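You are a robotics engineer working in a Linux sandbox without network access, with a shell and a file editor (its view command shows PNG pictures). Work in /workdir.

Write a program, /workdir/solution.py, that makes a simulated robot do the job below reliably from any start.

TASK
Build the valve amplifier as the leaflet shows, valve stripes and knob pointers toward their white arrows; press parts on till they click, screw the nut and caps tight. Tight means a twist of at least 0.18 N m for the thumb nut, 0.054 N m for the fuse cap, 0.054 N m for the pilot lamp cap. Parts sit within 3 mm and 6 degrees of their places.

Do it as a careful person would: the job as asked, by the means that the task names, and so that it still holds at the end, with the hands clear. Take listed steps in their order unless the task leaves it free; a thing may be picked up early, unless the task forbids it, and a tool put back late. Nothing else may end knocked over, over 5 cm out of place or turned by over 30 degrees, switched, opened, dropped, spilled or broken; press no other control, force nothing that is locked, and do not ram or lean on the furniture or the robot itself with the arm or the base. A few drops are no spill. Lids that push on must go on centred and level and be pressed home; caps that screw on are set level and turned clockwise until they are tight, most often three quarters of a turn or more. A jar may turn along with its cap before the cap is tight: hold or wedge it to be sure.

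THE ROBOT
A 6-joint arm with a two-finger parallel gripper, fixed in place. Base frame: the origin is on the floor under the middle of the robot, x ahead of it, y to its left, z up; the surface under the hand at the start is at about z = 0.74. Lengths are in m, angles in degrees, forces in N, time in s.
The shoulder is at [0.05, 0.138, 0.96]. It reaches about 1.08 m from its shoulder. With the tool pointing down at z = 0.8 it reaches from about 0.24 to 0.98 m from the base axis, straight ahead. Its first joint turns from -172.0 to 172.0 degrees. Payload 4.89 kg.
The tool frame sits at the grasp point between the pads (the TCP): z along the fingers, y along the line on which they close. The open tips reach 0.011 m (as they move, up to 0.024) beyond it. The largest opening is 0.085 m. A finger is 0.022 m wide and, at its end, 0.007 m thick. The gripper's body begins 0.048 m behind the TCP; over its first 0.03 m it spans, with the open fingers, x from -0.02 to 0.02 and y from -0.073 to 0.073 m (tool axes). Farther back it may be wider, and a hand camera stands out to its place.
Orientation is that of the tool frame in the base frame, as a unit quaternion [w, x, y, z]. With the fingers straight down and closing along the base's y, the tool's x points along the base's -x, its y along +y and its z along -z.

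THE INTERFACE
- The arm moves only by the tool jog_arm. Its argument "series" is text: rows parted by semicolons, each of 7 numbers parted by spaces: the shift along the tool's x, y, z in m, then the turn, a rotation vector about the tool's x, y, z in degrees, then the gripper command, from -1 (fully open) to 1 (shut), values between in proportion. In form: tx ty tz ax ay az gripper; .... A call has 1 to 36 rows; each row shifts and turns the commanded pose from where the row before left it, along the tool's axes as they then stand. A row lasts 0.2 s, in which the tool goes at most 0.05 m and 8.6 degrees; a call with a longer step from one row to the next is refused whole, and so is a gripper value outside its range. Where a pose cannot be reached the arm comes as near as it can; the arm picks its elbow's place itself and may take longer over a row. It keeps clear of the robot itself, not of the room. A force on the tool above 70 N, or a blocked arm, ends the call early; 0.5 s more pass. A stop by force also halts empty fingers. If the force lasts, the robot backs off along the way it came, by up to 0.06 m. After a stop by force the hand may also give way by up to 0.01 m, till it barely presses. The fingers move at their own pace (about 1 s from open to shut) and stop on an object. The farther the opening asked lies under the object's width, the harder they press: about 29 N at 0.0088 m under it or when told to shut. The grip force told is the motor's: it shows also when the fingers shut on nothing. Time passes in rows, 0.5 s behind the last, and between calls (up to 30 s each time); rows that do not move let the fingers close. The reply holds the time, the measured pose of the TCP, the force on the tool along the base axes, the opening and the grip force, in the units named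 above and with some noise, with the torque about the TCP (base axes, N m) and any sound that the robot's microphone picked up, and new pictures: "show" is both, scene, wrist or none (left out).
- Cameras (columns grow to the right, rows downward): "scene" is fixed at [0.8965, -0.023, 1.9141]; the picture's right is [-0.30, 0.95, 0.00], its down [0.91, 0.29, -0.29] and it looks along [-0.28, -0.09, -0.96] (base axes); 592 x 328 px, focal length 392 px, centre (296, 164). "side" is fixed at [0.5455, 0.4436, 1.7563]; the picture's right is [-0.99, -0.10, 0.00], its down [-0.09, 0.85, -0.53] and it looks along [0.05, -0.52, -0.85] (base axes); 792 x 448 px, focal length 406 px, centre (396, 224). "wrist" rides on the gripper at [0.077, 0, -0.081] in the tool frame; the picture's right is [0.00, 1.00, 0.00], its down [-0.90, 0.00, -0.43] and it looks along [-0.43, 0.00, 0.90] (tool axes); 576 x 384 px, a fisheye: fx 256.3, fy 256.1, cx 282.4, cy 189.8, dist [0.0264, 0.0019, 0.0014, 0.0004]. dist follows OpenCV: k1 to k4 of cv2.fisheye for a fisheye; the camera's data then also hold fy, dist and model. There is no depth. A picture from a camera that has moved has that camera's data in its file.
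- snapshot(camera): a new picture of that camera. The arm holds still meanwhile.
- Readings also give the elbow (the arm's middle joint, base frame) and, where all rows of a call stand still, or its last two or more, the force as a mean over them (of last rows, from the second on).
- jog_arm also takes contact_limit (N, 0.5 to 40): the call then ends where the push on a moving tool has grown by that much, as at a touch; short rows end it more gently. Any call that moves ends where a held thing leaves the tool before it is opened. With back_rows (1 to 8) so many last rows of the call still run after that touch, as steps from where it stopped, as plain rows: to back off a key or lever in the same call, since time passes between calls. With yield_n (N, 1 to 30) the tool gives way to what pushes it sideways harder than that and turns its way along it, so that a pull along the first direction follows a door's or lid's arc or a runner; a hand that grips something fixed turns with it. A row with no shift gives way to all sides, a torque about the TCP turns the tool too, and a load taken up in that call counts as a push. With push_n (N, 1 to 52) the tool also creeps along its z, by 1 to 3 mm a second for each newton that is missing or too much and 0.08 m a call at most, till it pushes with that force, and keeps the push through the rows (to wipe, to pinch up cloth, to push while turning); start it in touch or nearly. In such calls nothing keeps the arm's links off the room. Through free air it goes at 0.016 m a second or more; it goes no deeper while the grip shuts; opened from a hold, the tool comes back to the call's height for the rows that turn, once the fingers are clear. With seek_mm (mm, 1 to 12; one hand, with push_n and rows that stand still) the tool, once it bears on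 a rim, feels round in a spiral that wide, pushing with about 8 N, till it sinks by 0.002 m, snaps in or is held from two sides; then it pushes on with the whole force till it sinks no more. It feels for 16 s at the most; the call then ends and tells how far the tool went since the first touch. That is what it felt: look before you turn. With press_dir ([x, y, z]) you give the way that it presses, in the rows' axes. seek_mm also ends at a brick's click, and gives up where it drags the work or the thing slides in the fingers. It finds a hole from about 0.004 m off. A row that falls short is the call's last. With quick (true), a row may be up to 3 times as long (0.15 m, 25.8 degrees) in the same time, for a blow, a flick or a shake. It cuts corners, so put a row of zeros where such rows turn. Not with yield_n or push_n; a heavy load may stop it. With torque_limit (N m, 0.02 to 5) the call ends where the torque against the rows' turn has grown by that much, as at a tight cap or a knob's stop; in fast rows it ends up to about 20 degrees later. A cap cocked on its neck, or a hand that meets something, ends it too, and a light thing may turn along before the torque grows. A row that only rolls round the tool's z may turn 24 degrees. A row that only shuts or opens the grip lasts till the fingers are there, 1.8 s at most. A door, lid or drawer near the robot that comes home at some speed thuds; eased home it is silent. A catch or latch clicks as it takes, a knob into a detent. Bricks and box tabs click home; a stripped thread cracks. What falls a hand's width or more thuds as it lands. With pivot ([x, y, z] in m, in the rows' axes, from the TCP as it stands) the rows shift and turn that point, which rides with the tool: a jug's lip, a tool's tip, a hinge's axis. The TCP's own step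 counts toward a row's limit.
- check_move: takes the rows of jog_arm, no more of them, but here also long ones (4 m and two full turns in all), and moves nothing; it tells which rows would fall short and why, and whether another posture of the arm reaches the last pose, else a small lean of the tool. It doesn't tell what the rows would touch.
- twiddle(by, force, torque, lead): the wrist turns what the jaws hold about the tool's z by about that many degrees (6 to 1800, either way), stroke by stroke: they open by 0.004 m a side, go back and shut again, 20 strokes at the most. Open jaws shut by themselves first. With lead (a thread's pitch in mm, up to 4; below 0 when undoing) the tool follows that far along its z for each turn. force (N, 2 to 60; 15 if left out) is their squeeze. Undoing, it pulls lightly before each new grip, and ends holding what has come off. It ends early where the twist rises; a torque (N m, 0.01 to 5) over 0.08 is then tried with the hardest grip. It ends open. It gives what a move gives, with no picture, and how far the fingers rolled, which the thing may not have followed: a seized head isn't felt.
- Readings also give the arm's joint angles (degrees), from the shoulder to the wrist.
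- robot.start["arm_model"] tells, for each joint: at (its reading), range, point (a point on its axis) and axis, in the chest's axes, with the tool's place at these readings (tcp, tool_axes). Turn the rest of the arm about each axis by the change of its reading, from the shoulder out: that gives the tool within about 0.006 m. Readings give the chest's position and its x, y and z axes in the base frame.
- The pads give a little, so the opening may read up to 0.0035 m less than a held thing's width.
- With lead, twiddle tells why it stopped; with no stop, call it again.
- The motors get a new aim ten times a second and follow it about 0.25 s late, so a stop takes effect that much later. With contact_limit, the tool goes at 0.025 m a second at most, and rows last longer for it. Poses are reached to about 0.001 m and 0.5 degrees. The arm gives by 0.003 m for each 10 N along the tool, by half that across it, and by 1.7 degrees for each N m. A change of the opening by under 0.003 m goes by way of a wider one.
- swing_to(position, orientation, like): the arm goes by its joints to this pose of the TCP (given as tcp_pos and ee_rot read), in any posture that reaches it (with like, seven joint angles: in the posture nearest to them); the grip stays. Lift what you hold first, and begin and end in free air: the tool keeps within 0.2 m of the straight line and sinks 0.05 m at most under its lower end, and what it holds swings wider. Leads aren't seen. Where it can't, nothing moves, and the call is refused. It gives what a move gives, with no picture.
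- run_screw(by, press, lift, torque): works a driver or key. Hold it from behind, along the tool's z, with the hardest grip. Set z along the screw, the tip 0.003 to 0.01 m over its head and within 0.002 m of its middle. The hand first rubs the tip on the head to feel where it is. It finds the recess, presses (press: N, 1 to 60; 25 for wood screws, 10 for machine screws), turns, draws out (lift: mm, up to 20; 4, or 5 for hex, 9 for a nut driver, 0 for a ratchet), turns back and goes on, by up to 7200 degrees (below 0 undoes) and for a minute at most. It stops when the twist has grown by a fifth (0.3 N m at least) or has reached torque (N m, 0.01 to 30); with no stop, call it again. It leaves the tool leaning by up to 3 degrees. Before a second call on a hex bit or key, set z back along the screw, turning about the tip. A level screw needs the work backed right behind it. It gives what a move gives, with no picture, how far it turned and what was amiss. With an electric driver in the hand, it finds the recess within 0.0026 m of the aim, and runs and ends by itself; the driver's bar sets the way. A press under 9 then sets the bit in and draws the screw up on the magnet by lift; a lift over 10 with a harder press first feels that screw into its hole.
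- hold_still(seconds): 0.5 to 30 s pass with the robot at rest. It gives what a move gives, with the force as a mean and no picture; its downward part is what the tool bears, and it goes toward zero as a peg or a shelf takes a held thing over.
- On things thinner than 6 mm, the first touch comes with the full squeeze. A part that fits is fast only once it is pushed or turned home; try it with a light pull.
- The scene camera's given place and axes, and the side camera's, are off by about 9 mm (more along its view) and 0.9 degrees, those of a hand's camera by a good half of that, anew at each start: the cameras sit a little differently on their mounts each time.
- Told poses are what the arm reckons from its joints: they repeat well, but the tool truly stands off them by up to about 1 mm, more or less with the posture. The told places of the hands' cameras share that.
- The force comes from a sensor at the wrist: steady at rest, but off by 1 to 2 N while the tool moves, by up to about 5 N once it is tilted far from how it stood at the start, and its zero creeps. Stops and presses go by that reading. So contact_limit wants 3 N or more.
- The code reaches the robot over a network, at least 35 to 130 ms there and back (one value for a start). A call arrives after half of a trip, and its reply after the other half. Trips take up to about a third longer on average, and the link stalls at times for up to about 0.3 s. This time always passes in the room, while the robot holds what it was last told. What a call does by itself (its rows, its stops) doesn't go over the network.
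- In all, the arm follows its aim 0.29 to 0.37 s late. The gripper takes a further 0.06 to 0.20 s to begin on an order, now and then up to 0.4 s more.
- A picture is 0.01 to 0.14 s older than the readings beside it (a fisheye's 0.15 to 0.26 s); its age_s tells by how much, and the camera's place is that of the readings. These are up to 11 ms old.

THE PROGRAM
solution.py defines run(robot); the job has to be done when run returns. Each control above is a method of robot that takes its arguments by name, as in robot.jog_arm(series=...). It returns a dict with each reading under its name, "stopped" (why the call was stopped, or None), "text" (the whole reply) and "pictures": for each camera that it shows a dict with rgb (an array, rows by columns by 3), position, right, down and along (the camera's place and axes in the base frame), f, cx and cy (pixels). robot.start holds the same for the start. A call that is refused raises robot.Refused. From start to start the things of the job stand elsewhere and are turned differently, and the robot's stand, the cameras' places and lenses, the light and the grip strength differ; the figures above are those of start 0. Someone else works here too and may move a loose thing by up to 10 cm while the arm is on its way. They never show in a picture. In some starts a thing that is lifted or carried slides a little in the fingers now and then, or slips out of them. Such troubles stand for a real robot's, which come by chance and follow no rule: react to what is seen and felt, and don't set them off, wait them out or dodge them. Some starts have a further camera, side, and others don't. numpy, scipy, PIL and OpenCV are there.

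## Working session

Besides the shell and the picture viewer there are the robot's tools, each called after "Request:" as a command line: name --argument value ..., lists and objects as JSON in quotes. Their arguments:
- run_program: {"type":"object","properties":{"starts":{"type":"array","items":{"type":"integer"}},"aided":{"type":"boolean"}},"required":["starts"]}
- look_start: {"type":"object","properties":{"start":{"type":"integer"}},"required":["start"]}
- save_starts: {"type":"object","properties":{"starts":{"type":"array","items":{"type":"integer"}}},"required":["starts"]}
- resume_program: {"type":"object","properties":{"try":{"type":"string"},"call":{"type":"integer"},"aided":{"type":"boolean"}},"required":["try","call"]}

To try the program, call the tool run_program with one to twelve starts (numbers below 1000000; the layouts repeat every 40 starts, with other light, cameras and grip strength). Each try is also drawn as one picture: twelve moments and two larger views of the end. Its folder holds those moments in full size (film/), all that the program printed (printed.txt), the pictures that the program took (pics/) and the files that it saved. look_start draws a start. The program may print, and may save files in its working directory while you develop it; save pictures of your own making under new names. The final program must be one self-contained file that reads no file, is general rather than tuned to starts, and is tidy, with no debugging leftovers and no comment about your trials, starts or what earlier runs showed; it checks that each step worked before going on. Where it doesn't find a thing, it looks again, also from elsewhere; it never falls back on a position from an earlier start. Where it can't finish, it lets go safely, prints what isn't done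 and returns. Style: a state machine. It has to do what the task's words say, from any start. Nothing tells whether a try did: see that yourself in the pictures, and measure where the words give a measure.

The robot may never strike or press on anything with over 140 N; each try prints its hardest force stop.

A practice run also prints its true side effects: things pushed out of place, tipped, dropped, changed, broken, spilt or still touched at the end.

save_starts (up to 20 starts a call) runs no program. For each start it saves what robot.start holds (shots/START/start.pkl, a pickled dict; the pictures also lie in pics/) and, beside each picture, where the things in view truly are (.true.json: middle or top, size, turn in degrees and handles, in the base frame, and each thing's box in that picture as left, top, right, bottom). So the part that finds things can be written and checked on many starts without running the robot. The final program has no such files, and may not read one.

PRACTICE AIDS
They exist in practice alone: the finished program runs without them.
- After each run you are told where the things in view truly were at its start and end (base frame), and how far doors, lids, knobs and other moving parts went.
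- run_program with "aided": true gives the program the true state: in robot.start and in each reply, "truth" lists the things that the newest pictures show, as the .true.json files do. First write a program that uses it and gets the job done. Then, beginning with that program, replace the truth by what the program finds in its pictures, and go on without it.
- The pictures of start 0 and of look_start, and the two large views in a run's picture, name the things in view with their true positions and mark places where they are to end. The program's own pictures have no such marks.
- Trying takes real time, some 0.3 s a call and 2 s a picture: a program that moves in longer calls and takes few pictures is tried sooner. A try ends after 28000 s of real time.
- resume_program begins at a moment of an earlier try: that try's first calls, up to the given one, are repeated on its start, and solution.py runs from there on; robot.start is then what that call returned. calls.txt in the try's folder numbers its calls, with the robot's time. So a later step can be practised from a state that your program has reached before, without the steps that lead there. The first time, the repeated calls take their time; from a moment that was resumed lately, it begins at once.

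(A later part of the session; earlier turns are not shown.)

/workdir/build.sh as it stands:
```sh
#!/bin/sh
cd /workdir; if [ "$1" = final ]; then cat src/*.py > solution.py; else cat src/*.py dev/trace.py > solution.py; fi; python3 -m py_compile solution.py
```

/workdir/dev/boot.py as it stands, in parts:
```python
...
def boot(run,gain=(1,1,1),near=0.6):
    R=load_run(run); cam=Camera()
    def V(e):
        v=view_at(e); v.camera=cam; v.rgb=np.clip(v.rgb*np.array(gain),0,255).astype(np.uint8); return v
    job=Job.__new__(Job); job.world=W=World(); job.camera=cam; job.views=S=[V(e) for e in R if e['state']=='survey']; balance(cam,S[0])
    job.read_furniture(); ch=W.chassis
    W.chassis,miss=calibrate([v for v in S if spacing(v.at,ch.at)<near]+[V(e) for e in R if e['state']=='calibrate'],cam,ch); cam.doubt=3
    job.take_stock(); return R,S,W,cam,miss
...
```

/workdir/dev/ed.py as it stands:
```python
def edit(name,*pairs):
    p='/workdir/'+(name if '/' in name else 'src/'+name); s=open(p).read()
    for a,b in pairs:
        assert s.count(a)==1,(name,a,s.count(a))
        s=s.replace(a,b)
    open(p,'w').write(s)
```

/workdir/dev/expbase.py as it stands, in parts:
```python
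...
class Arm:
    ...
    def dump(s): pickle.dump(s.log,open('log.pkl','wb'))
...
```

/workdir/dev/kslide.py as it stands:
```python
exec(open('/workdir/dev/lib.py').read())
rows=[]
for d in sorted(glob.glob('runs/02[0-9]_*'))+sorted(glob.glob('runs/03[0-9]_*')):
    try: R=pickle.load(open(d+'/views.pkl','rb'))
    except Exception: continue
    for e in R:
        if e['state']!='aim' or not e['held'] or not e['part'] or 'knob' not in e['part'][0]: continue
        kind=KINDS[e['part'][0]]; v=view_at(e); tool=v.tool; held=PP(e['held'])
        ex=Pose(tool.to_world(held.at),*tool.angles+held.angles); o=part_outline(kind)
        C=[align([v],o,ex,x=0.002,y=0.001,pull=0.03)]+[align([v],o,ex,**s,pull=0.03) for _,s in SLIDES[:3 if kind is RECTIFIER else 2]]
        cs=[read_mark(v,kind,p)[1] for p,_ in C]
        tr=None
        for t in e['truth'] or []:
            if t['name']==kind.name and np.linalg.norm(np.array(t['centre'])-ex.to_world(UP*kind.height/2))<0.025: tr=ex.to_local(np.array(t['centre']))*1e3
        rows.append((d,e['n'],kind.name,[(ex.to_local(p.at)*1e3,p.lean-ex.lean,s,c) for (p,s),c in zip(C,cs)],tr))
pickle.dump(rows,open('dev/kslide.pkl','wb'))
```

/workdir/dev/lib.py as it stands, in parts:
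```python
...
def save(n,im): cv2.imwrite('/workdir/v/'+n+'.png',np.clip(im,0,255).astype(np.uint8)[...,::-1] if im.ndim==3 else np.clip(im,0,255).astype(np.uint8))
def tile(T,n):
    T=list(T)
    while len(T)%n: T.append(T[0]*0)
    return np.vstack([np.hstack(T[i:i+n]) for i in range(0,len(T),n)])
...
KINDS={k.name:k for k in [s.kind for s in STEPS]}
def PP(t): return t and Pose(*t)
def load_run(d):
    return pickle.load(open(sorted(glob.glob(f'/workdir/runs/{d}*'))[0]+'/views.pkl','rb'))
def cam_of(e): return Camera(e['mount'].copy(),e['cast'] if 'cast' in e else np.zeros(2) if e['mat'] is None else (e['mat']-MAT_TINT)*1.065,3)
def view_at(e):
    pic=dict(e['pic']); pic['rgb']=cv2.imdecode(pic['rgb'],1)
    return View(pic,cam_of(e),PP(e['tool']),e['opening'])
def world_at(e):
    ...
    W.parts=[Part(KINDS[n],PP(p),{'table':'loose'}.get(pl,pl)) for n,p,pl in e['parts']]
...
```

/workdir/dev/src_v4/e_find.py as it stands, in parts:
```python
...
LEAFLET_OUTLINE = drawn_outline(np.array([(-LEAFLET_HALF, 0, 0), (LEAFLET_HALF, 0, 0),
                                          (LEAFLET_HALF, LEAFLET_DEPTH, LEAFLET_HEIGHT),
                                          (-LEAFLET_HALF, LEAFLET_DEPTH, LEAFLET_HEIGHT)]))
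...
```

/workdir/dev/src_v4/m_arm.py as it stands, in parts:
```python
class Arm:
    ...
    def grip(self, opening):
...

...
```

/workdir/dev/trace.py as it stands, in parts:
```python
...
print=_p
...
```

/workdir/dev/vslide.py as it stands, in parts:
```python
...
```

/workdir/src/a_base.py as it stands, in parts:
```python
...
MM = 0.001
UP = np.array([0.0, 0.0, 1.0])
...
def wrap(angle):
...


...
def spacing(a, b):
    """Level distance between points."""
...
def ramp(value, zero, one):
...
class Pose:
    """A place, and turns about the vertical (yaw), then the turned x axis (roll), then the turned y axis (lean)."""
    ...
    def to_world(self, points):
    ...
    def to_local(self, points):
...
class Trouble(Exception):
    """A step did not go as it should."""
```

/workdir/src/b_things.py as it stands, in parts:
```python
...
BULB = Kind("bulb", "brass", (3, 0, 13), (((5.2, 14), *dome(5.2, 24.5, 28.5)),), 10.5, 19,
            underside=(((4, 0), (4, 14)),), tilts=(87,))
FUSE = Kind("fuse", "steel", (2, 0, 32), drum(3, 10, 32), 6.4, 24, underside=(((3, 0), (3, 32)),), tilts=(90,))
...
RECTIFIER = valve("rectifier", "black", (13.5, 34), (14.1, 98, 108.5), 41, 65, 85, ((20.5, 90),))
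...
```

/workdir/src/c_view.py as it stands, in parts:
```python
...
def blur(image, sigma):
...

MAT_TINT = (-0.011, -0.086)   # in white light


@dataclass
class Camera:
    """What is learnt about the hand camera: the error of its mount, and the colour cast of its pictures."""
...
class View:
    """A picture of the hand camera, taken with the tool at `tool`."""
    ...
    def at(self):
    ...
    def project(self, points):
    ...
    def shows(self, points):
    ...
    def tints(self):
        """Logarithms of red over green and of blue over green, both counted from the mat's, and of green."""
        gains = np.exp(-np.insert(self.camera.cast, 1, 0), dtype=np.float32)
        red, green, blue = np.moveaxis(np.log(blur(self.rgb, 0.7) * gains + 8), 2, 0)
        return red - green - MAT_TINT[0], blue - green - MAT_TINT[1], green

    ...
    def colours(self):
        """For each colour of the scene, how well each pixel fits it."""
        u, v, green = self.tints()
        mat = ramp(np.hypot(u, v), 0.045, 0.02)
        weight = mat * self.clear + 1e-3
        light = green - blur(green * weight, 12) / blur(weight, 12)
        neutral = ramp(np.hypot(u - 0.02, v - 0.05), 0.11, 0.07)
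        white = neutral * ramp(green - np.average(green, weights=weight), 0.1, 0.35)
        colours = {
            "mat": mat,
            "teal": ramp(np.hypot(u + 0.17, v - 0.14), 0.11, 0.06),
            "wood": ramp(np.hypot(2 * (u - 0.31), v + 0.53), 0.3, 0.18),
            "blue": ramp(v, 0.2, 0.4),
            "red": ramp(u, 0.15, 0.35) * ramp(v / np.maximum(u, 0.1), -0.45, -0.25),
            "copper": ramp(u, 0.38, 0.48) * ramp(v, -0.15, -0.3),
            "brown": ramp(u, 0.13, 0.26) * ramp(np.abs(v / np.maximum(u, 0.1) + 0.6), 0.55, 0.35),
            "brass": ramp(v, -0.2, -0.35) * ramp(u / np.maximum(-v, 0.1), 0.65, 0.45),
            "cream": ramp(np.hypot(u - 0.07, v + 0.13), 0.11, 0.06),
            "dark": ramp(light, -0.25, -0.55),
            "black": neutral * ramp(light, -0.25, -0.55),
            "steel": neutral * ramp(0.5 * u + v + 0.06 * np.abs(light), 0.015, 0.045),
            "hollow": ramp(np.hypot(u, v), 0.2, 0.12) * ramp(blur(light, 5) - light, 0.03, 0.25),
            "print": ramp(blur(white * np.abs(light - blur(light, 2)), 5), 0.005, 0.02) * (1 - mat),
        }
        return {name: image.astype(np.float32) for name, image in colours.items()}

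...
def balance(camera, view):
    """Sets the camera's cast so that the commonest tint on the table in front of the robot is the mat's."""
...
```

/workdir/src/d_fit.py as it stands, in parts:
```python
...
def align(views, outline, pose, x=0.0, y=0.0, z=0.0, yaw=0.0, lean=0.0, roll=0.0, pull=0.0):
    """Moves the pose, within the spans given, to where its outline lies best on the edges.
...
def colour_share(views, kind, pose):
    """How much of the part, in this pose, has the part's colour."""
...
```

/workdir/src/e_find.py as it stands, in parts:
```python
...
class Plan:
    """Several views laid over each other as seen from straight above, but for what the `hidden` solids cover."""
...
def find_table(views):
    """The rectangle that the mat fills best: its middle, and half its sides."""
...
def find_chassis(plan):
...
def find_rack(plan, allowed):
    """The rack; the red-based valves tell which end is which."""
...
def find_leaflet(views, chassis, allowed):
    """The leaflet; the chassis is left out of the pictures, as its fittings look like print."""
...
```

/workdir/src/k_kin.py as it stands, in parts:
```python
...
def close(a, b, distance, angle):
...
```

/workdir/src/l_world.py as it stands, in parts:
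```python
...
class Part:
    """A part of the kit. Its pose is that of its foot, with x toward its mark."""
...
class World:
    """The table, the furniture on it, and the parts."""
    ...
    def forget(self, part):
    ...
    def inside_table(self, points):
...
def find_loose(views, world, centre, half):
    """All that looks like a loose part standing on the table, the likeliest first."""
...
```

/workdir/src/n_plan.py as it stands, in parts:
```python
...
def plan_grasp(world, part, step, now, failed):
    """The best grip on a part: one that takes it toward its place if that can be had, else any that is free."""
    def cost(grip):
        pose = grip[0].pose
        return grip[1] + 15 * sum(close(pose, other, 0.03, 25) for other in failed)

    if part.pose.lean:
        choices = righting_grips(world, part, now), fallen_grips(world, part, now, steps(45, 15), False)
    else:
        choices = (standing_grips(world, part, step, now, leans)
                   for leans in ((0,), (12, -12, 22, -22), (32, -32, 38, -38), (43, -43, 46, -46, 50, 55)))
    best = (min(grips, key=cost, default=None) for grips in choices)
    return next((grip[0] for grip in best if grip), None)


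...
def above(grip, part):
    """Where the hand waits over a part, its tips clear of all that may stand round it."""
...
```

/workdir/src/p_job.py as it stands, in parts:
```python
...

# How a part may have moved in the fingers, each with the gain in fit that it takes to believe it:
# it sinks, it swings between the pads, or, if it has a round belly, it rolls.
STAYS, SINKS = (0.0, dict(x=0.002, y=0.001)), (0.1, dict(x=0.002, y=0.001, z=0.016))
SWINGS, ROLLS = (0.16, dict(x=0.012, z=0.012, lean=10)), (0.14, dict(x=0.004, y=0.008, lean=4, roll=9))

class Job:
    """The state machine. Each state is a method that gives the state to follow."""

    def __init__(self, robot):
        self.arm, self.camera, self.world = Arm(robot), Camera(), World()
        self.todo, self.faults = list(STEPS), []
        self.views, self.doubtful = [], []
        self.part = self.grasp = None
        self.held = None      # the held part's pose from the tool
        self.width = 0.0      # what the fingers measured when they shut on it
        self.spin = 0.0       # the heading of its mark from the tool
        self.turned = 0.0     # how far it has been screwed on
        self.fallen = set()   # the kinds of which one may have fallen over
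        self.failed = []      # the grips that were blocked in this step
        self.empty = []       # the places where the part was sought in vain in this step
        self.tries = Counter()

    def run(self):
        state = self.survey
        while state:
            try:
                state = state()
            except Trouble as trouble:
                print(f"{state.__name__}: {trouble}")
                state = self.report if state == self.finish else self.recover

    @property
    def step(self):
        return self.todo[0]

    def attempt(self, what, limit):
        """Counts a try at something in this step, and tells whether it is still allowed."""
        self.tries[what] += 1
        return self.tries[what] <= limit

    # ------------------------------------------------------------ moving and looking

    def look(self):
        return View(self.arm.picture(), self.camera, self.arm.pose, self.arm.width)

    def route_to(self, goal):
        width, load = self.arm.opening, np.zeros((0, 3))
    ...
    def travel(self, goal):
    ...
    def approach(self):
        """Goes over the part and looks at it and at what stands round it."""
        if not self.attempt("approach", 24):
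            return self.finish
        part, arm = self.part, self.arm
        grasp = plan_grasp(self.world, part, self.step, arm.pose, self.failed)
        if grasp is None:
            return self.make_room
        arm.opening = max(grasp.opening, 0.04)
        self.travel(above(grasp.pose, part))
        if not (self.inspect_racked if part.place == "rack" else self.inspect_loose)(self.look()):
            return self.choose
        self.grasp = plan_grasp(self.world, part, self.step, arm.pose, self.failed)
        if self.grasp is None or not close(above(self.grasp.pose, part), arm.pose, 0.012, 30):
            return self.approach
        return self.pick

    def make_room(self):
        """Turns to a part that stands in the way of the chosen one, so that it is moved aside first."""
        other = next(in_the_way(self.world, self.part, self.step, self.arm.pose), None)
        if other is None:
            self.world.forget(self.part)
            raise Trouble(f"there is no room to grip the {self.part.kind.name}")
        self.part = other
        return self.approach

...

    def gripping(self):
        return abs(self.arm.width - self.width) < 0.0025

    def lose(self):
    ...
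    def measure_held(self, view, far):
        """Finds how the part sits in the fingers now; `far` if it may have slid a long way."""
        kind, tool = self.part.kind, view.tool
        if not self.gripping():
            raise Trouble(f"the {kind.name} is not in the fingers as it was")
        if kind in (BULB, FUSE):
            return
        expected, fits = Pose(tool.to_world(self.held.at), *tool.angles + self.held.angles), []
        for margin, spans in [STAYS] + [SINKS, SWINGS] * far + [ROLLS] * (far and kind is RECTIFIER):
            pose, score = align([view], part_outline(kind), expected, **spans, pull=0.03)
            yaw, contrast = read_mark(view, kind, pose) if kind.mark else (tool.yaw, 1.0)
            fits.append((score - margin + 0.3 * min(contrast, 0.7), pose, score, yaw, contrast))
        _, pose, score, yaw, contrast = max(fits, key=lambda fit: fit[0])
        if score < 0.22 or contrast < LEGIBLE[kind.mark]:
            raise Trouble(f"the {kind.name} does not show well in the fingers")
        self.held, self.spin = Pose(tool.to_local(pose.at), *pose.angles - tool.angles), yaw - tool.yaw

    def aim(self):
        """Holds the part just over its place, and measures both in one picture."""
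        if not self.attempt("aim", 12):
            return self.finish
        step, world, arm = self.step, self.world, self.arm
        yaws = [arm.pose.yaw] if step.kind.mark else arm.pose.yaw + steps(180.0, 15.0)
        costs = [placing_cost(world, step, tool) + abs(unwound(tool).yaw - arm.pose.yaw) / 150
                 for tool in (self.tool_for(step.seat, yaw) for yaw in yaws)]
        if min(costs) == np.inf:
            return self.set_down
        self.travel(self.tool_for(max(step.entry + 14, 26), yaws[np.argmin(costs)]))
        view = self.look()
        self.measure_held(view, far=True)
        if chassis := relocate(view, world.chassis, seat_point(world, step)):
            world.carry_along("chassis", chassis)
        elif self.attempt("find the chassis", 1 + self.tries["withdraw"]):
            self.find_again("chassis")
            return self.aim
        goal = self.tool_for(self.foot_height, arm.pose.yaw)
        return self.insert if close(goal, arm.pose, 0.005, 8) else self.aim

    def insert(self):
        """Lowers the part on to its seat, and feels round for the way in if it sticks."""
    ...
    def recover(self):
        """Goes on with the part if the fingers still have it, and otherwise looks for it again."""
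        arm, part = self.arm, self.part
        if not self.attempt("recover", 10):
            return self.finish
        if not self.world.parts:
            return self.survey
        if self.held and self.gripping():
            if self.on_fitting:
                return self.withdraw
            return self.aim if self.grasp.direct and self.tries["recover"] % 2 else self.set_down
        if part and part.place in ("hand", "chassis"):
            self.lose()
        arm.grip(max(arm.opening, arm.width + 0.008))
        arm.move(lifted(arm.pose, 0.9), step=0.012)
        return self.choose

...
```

View /workdir/v/a.png

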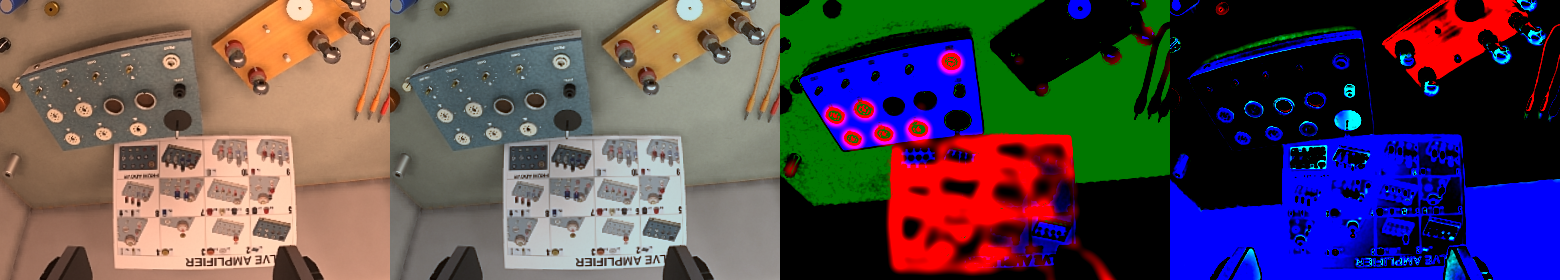

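```bash
cd /workdir && python3 - <<'E'
exec(open('/workdir/dev/ed.py').read())
edit('c_view.py',('''        gains = np.exp(-np.insert(self.camera.cast, 1, 0), dtype=np.float32)
        red, green, blue = np.moveaxis(np.log(blur(self.rgb, 0.7) * gains + 8), 2, 0)
''','''        rgb = blur(self.rgb, 0.7)
        balanced = rgb * np.exp(-np.insert(self.camera.cast, 1, 0), dtype=np.float32)
        balanced = np.maximum(balanced, rgb[..., 1:2] * (rgb > 250))   # a channel at its limit is no darker than green
        red, green, blue = np.moveaxis(np.log(balanced + 8), 2, 0)
'''))
E
cat > dev/leaf.py <<'E'
exec(open('/workdir/dev/lib.py').read())
cv2.setNumThreads(1)
_m=Plan.match
def match(self,*a):
    r=_m(self,*a); SC.append(r); return r
Plan.match=match
seen={}
for d in sorted(glob.glob('runs/02[2-9]_*/views.pkl')): seen[d.split('start')[1].split('/')[0]]=d.split('/')[1]
out=[]
for run in list(seen.values())[int(sys.argv[1])::2]:
    R=load_run(run); old=world_at(R[-1]); cam=Camera(); S=[view_at(e) for e in R if e['state']=='survey']
    for v in S: v.camera=cam
    balance(cam,S[0]); SC=[]; plan=Plan(S); on=old.inside_table(plan.points)>0.04
    ch=find_chassis(plan); find_rack(plan,on); find_leaflet(S,ch,on)
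    cam.mount=R[-1]['mount']; cam.doubt=3; S=[View(dict(e['pic'],rgb=cv2.imdecode(e['pic']['rgb'],1)),cam,PP(e['tool']),e['opening']) for e in R if e['state']=='survey']
    find_leaflet(S,old.chassis,on); L,es=align(S,LEAFLET_OUTLINE,SC[3][0],x=0.025,y=0.025,yaw=5)
    out.append((run,*[s for _,s in SC],es,spacing(L.at,old.leaflet.at)*1e3,wrap(L.yaw-old.leaflet.yaw),spacing(SC[2][0].at,L.at)*1e3,wrap(SC[2][0].yaw-L.yaw),wrap(L.yaw+90-old.table.yaw)))
pickle.dump(out,open(f'dev/leaf{sys.argv[1]}.pkl','wb'))
E
export OMP_NUM_THREADS=1 OPENBLAS_NUM_THREADS=1; python3 dev/leaf.py 0 & python3 dev/leaf.py 1; wait; cat > dev/leafsum.py <<'E'
import pickle,numpy as np
np.set_printoptions(suppress=True,linewidth=150,precision=2)
O=pickle.load(open('dev/leaf0.pkl','rb'))+pickle.load(open('dev/leaf1.pkl','rb')); A=np.array([o[1:] for o in O]); print(len(A),'chassis rack leaf1 leaf2 edge dold dyaw d1 dyaw1 face'); print(np.percentile(A,[0,10,50,90,100],axis=0))
for o in O:
    if o[3]<0.3 or o[5]<0.4 or o[6]>15 or abs(o[7])>4 or o[8]>50 or abs(o[9])>8: print(o[0],np.array(o[1:]))
E
python3 dev/leafsum.py
```

```text
49 chassis rack leaf1 leaf2 edge dold dyaw d1 dyaw1 face
[[  0.63   0.43   0.4    0.39   0.46   0.04  -1.53   2.32  -5.97 -12.77]
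 [  0.68   0.52   0.48   0.52   0.53   0.15  -0.22   4.03  -3.69 -10.15]
 [  0.73   0.57   0.59   0.62   0.66   0.49   0.01  11.86  -0.1   -3.92]
 [  0.76   0.59   0.69   0.71   0.7    6.31   0.49  17.51   2.78   4.63]
 [  0.77   0.61   0.77   0.79   0.8  107.05  37.34  30.53   4.52   7.64]]
028_start44 [ 0.73  0.57  0.49  0.53  0.66 70.27 23.66 15.39 -2.9  -2.1 ]
029_start48 [  0.72   0.57   0.53   0.53   0.46 107.05  37.34   7.58   2.54  -5.04]
022_start8 [  0.73   0.58   0.56   0.55   0.48 103.17  32.86  30.53  -1.1   -5.4 ]
```

```bash
cd /workdir && python3 - <<'E'
exec(open('/workdir/dev/ed.py').read())
edit('m_arm.py',('''    @property
    def pose(self):
''','''    @property
    def laden(self):
        """Whether something keeps the fingers from shutting as far as they were told."""
        return self.width > self.opening + 0.004

    @property
    def pose(self):
'''))
edit('n_plan.py',('''    """The best grip on a part: one that takes it toward its place if that can be had, else any that is free."""
    def cost(grip):
        pose = grip[0].pose
        return grip[1] + 15 * sum(close(pose, other, 0.03, 25) for other in failed)

''','''    """The best grip on a part: one that takes it toward its place if that can be had, else any that is free.

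    Grips like the `failed` ones come last of their sort, and not at all once two of those are like them.
    """
    def best(grips):
        rated = [(grasp, cost, sum(close(grasp.pose, other, 0.03, 25) for other in failed)) for grasp, cost in grips]
        return min(((cost + 15 * count, grasp) for grasp, cost, count in rated if count < 2),
                   key=lambda pair: pair[0], default=(0, None))[1]

'''),
('''    best = (min(grips, key=cost, default=None) for grips in choices)
    return next((grip[0] for grip in best if grip), None)
''','''    return next(filter(None, map(best, choices)), None)
'''))
edit('p_job.py',('''        self.travel(above(grasp.pose, part))
        if not (self.inspect''','''        try:
            self.travel(above(grasp.pose, part))
        except Trouble:
            self.failed.append(grasp.pose)
            raise
        if not (self.inspect'''),
('''            self.world.forget(self.part)
            raise Trouble(f"there is no room''','''            self.failed = []
            if self.part.place == "loose":
                self.world.forget(self.part)
            raise Trouble(f"there is no room'''),
('''    def gripping(self):
        return abs(self.arm.width - self.width) < 0.0025
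''','''    def same_grip(self, tolerance=0.0025):
        return abs(self.arm.width - self.width) < tolerance
'''),
('''        if not self.gripping():
            raise Trouble(f"the {kind.name} is not in the fingers as it was")
        if kind in (BULB, FUSE):
''','''        if not self.arm.laden:
            raise Trouble(f"the {kind.name} is no longer in the fingers")
        self.width = self.arm.width
        if kind in (BULB, FUSE):
'''),
('''        step, world, arm = self.step, self.world, self.arm
        yaws =''','''        step, world, arm = self.step, self.world, self.arm
        if not self.same_grip(0.0015):
            self.measure_held(self.look(), far=True)
        yaws ='''),
('''            if not self.gripping():
                raise Trouble(f"the {step.kind.name} is not in''','''            if not self.same_grip():
                raise Trouble(f"the {step.kind.name} is not in'''),
('''        if not self.gripping():
            raise Trouble(f"the {step.kind.name} stayed''','''        if not self.arm.laden:
            raise Trouble(f"the {step.kind.name} stayed'''),
("        if self.held and self.gripping():\n","        if self.held and arm.laden:\n"),
("(0.1, dict(x=0.002, y=0.001, z=0.016))","(0.1, dict(x=0.002, y=0.001, z=0.024))"))
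E
grep -n gripping src/*.py dev/trace.py dev/xslip.py; cat dev/xslip.py | head -30; sed -i 's/SLIDES\[:3 if kind is RECTIFIER else 2\]/[SINKS,SWINGS]+[ROLLS]*(kind is RECTIFIER)/' dev/vslide.py dev/kslide.py
```

```text
src/n_plan.py:24:    """The tool's pose for gripping an upright part."""

import os as _os
_rng=np.random.default_rng(int(_os.getcwd().split('start')[-1])+SEED); _D={'done':set(),'out':[]}
_follow=Arm.follow
def follow(self,poses,**k):
    j=_ST['job']; key=len(j.todo)
    if j.held and _ST['s']=='aim' and key not in _D['done'] and _sys._getframe(1).f_code.co_name=='travel':
        _D['done'].add(key)
        if _rng.random()<PROB:
            cut=int(min(len(poses),_rng.integers(1,len(poses)+3))); keep=self.opening
            _follow(self,poses[:cut]); self.opening=j.width+0.008
            rest=(poses[cut:]+[poses[-1]]*4)[:4]; _follow(self,[self.pose]+rest); self.opening=keep; self.send([[0]*6]*4,show='wrist')
            kname=j.part.kind.name.split()[-1]
            tr=[t for t in self.reply.get('truth',[]) if kname in t['name'].split()[-1] and not any(p is not j.part and spacing(p.point(.5),t['centre'])<0.012 for p in j.world.parts)]
            tr=min(tr,key=lambda t:spacing(t['centre'],self.pose.at)) if tr else None
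            _D['cur']=f"{20-key}{j.part.kind.name[:4]}:"+(f"{tr['tilt']}z{(tr['centre'][2]-TABLE)*1e3:.0f}" if tr else '?'); _p('   DROPPED',_D['cur'],tr)
            raise Trouble('test drop')
    return _follow(self,poses,**k)
Arm.follow=follow
def screw(self): return self.release
Job.screw=screw
def check(self):
    if self.step.fastening=='screw': self.tries['regrip']=9
    n=len(self.todo); s=_check(self)
    if len(self.todo)<n and _D.get('cur'): _D['out'].append(_D.pop('cur')+' ok')
    return s
_check=Job.check; Job.check=check
def search(self):
    if self.tries['search']>=8: return self.finish
    return _search(self)
```

```bash
cd /workdir && python3 - <<'E'
exec(open('/workdir/dev/ed.py').read())
s=open('src/p_job.py').read(); i=s.index('# How a part may have moved'); j=s.index('class Job:')
open('src/p_job.py','w').write(s[:i]+'''def slides(kind):
    """How a part may have moved in the fingers, each way with the gain in fit that it takes to believe it.

    It hardly moves, it sinks, it swings between the pads, or, if it has a round belly, it rolls.
    """
    depth = min(kind.height - kind.tips * MM, 0.024)
    ways = [(0.0, dict(x=0.002, y=0.001)), (0.1, dict(x=0.002, y=0.001, z=depth)),
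            (0.16, dict(x=0.012, z=0.012, lean=10)), (0.14, dict(x=0.004, y=0.008, lean=4, roll=9))]
    return ways if kind is RECTIFIER else ways[:3]


'''+s[j:])
edit('p_job.py',("[STAYS] + [SINKS, SWINGS] * far + [ROLLS] * (far and kind is RECTIFIER)","slides(kind)[:None if far else 1]"))
E
cat > dev/held.py <<'E'
exec(open('/workdir/dev/lib.py').read())
cv2.setNumThreads(1); n=0
class A: laden=True; width=0.03
for d in sorted(glob.glob('runs/02[3-9]_*/views.pkl'))[int(sys.argv[1])::2]:
    for e in pickle.load(open(d,'rb')):
        if e['state']!='aim' or not e['held'] or not e['part']: continue
        j=Job.__new__(Job); j.arm=A; j.part=Part(KINDS[e['part'][0]],None); j.held=h=PP(e['held']); v=view_at(e); n+=1
        tr=None; ex=Pose(v.tool.to_world(h.at),*v.tool.angles+h.angles); k=j.part.kind
        for t in e['truth'] or []:
            if k.name.split()[-1] in t['name'] and np.linalg.norm(np.array(t['centre'])-ex.to_world(UP*k.height/2))<0.028: tr=ex.to_local(np.array(t['centre']))*1e3-UP*k.height*500
        try: j.measure_held(v,True)
        except Trouble as t: print(d[5:-10],e['n'],t,None if tr is None else tr.round(0)); continue
        got=ex.to_local(Pose(v.tool.to_world(j.held.at),*v.tool.angles+j.held.angles).to_world(UP*k.height/2))*1e3-UP*k.height*500
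        if (np.abs(got-tr).max()>3.5 if tr is not None else np.abs(got).max()>4): print(d[5:-10],e['n'],k.name,got.round(0),round(j.held.lean-h.lean),None if tr is None else tr.round(0))
print(n,'views')
E
export OMP_NUM_THREADS=1 OPENBLAS_NUM_THREADS=1; python3 dev/held.py 0 & python3 dev/held.py 1; wait; G='(1.33,1,0.85)' python3 dev/boot.py 028_start43 028_start58 028_start71 029_start45| sed 's/^/warm /' & G='(0.78,1,1.3)' python3 dev/boot.py 028_start43 028_start58 028_start71 029_start48| sed 's/^/cold /'; wait;  python3 dev/boot.py 029_start45 028_start58 & G='(0.65,0.65,0.65)' python3 dev/boot.py 028_start43 029_start48 | sed 's/^/dim /'; wait
```

```text
028_start41 382 shield [ 1. -1.  4.] 0 None
028_start44 353 the small valve does not show well in the fingers None
028_start44 355 small valve [ 0.  0. -5.] -6 None
028_start44 403 small valve [ 1.  0. -6.] -5 None
028_start44 405 small valve [ 1.  0. -5.] -5 None
029_start53 301 capacitor [ 0.  0. -4.] 0 None
458 views
029_start74 339 power valve [ -1.   1. -22.] 0 None
484 views
warm 43 n12 top0.76 leaf s0.60 d0,-0 face-13 back248 tab0
warm 58 n13 top0.77 leaf s0.70 d1,0 face3 back221 tab0
warm 028_start71 TROUBLE the chassis, the rack or the leaflet does not show
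warm 029_start45 TROUBLE the chassis, the rack or the leaflet does not show
cold 43 n12 top0.78 leaf s0.59 d0,-0 face-13 back248 tab0
cold 58 n14 top0.78 leaf s0.71 d1,0 face3 back221 tab0
cold 71 n12 top0.79 leaf s0.61 d1,-0 face-6 back253 tab0
cold 48 n12 top0.81 leaf s0.49 d115,34 face-8 back231 tab6
45 n9 top0.71 leaf s0.55 d10,-2 face-7 back218 tab3
dim 43 n12 top0.75 leaf s0.60 d0,-0 face-13 back248 tab0
dim 48 n12 top0.78 leaf s0.49 d116,33 face-9 back229 tab6
58 n14 top0.78 leaf s0.72 d0,0 face3 back221 tab0
```

```bash
cd /workdir && python3 - <<'E'
exec(open('/workdir/dev/boot.py').read().split("if __name__")[0])
R,S,W,cam,miss=boot('029_start45'); W.parts=[p for p in W.parts if p.place=='rack']
print([(p.kind.name,*map(float,p.pose.at[:2].round(2)),round(p.score,2),round(colour_share(S[1:3],p.kind,p.pose),2)) for p in find_loose(S,W,(0.62,-0.25),(0.55,0.7))[6:14]])
v=S[2]; u,w,_=v.tints()
for at in((0.571,-0.437,0.75),(0.72,-0.695,0.75)):
    c=v.project(np.array(at)).astype(int); sl=np.s_[c[1]-2:c[1]+3,c[0]-2:c[0]+3]; print(np.median(v.rgb[sl],axis=(0,1)),np.median(u[sl]),np.median(w[sl]))
T=[x[:260,90:480] for x in (v.rgb,np.dstack([v.colours['cream']*255,v.colours['black']*255,v.colours['steel']*255]))]
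R=load_run('028_start71'); cam=Camera(); S=[view_at(e) for e in R if e['state']=='survey']
for v in S: v.camera=cam; v.rgb=np.clip(v.rgb*np.array((1.33,1,0.85)),0,255).astype(np.uint8)
balance(cam,S[0]); W=World(); W.table,W.table_half=find_table(S); plan=Plan(S); on=W.inside_table(plan.points)>0.04
ch=find_chassis(plan); print(ch is None,find_rack(plan,on) is None)
v=S[0]; T+=[x[:260,90:480] for x in (v.rgb,np.dstack([v.colours['wood']*255,v.colours['mat']*120,v.colours['teal']*255]))]
save('a',tile(T,4))
E
```

```text
[('capacitor', 0.5, -0.35, 0.54, 0.43), ('cream knob', 0.66, -0.45, 0.52, 0.79), ('cream knob', 0.79, -0.7, 0.5, 0.35), ('shield', 0.87, -0.63, 0.34, 0.98), ('shield', 1.06, 0.2, 0.33, 0.0), ('shield', 1.06, 0.36, 0.32, 0.0), ('black knob', 0.57, -0.44, 0.27, 0.17), ('shield', 0.62, -0.1, 0.26, 0.35)]
[58. 40. 32.] 0.08690008 0.023449935
[145. 109.  83.] 0.009358726 -0.011992417
False True
```

View /workdir/v/a.png

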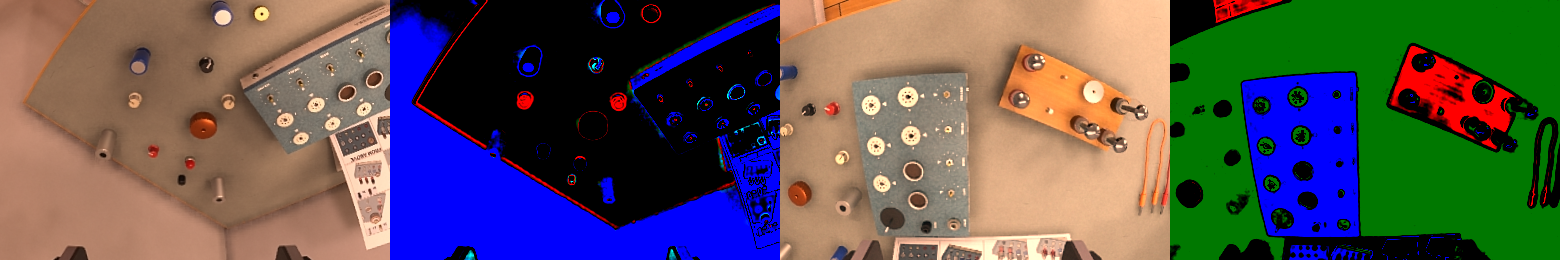

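```bash
cd /workdir && python3 - <<'E'
exec(open('/workdir/dev/lib.py').read())
np.set_printoptions(suppress=True,linewidth=150,precision=2)
R=load_run('029_start45'); T=[]; mat=R[-1]['mat']
cap=None
for at in (np.array((0.571,-0.437,0.75)),np.array((0.763,-0.7,0.75))):
    es=sorted((e for e in R if view_at(e).shows(at[None])[0]),key=lambda e:np.linalg.norm(np.array(e['pic']['position'])-at))
    for e in (es[0],es[4],R[2]):
        v=view_at(e); c=v.project(at); im=cv2.getRectSubPix(v.rgb,(60,60),tuple(c)); T.append(cv2.resize(im,None,fx=4,fy=4,interpolation=cv2.INTER_NEAREST))
        f=blur(im,0.7); dark=f[...,1]<0.55*np.median(f[...,1]); 
        if dark.sum()<5: continue
        L=np.log(f+8); u=(L[...,0]-L[...,1]-mat[0])[dark]; w=(L[...,2]-L[...,1]-mat[1])[dark]
        print(e['n'],'mat',np.median(f,axis=(0,1)).round(),'dark',np.median(f[dark],axis=0).round(),'u',np.percentile(u,[10,50,90]),'v',np.percentile(w,[10,50,90]))
save('a',tile(T,6))
E
```

```text
141 mat [120.  90.  69.] dark [50. 34. 26.] u [0.03 0.06 0.1 ] v [-0.03  0.03  0.06]
189 mat [153. 116.  88.] dark [66. 46. 35.] u [0.03 0.06 0.1 ] v [-0.04  0.    0.04]
7 mat [138. 104.  80.] dark [57. 38. 28.] u [0.05 0.09 0.14] v [-0.09 -0.02  0.03]
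112 mat [94. 68. 52.] dark [45. 31. 22.] u [0.04 0.06 0.07] v [-0.03 -0.02 -0.  ]
221 mat [122.  91.  69.] dark [40. 26. 19.] u [0.04 0.07 0.13] v [-0.07 -0.02  0.04]
7 mat [140. 103.  78.] dark [132.  34.  24.] u [0.07 0.8  1.23] v [-0.12 -0.06 -0.01]
```

View /workdir/v/a.png

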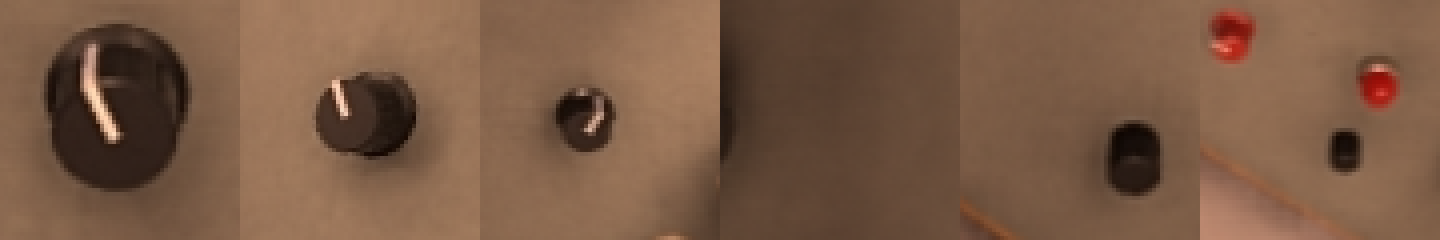

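```bash
cd /workdir && python3 - <<'E'
exec(open('/workdir/dev/ed.py').read())
edit('c_view.py',('''        balanced = rgb * np.exp(-np.insert(self.camera.cast, 1, 0), dtype=np.float32)
''','''        balanced = (rgb + TOE) * np.exp(-np.insert(self.camera.cast, 1, 0), dtype=np.float32) - TOE
'''),
("np.log(balanced + 8), 2, 0)","np.log(np.maximum(balanced, 0) + 8), 2, 0)"),
("MAT_TINT = (-0.011, -0.086)   # in white light\n","""MAT_TINT = (-0.011, -0.086)   # in white light
TOE = 14                      # a pixel's value plus this is a power of the light that fell on it
"""),
('''ramp(np.hypot(2 * (u - 0.31), v + 0.53), 0.3, 0.18)''','''ramp(np.hypot(2 * (u - 0.31) * (self.rgb[..., 0] < 248), v + 0.53), 0.3, 0.18)'''),
('''"black": neutral * ramp(light, -0.25, -0.55)''','''"black": ramp(np.hypot(u - 0.02, v - 0.05), 0.16, 0.1) * ramp(light, -0.25, -0.55)'''))
edit('dev/boot.py',("v.rgb*np.array(gain)","(v.rgb+14.0)*np.array(gain)-14"))
edit('dev/lib.py',("*1.065,3)","*0.96,3)"))
E
export OMP_NUM_THREADS=1 OPENBLAS_NUM_THREADS=1; G='(1.28,1,0.86)' python3 dev/boot.py 028_start43 028_start58 028_start71 029_start46 029_start52| sed 's/^/warm /' & (python3 dev/boot.py 029_start45 028_start58;  G='(0.8,1,1.25)' python3 dev/boot.py 028_start43 028_start71 029_start47| sed 's/^/cold /'); wait
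```

```text
45 n10 top0.73 leaf s0.55 d10,-1 face-7 back218 tab3
58 n14 top0.77 leaf s0.72 d0,0 face3 back221 tab0
cold 43 n12 top0.78 leaf s0.60 d0,-0 face-13 back248 tab0
cold 71 n12 top0.79 leaf s0.61 d1,-0 face-6 back253 tab0
cold 47 n12 top0.80 leaf s0.67 d1,-0 face-8 back232 tab0
warm 43 n12 top0.77 leaf s0.60 d0,-0 face-13 back248 tab0
warm 58 n13 top0.77 leaf s0.71 d1,0 face3 back221 tab0
warm 71 n12 top0.77 leaf s0.61 d0,-0 face-6 back253 tab0
warm 46 n11 top0.69 leaf s0.69 d0,-0 face-5 back219 tab0
warm 52 n13 top0.73 leaf s0.67 d0,0 face3 back230 tab0
```

```bash
cd /workdir && awk 'length>120{print FILENAME":"FNR}' src/*.py; ./build.sh && rm -rf dev/src_v5 && cp -r src dev/src_v5 && df -h /workdir | tail -1
```

```text
/dev/vda        252G  6.5G   75G   8% /
```

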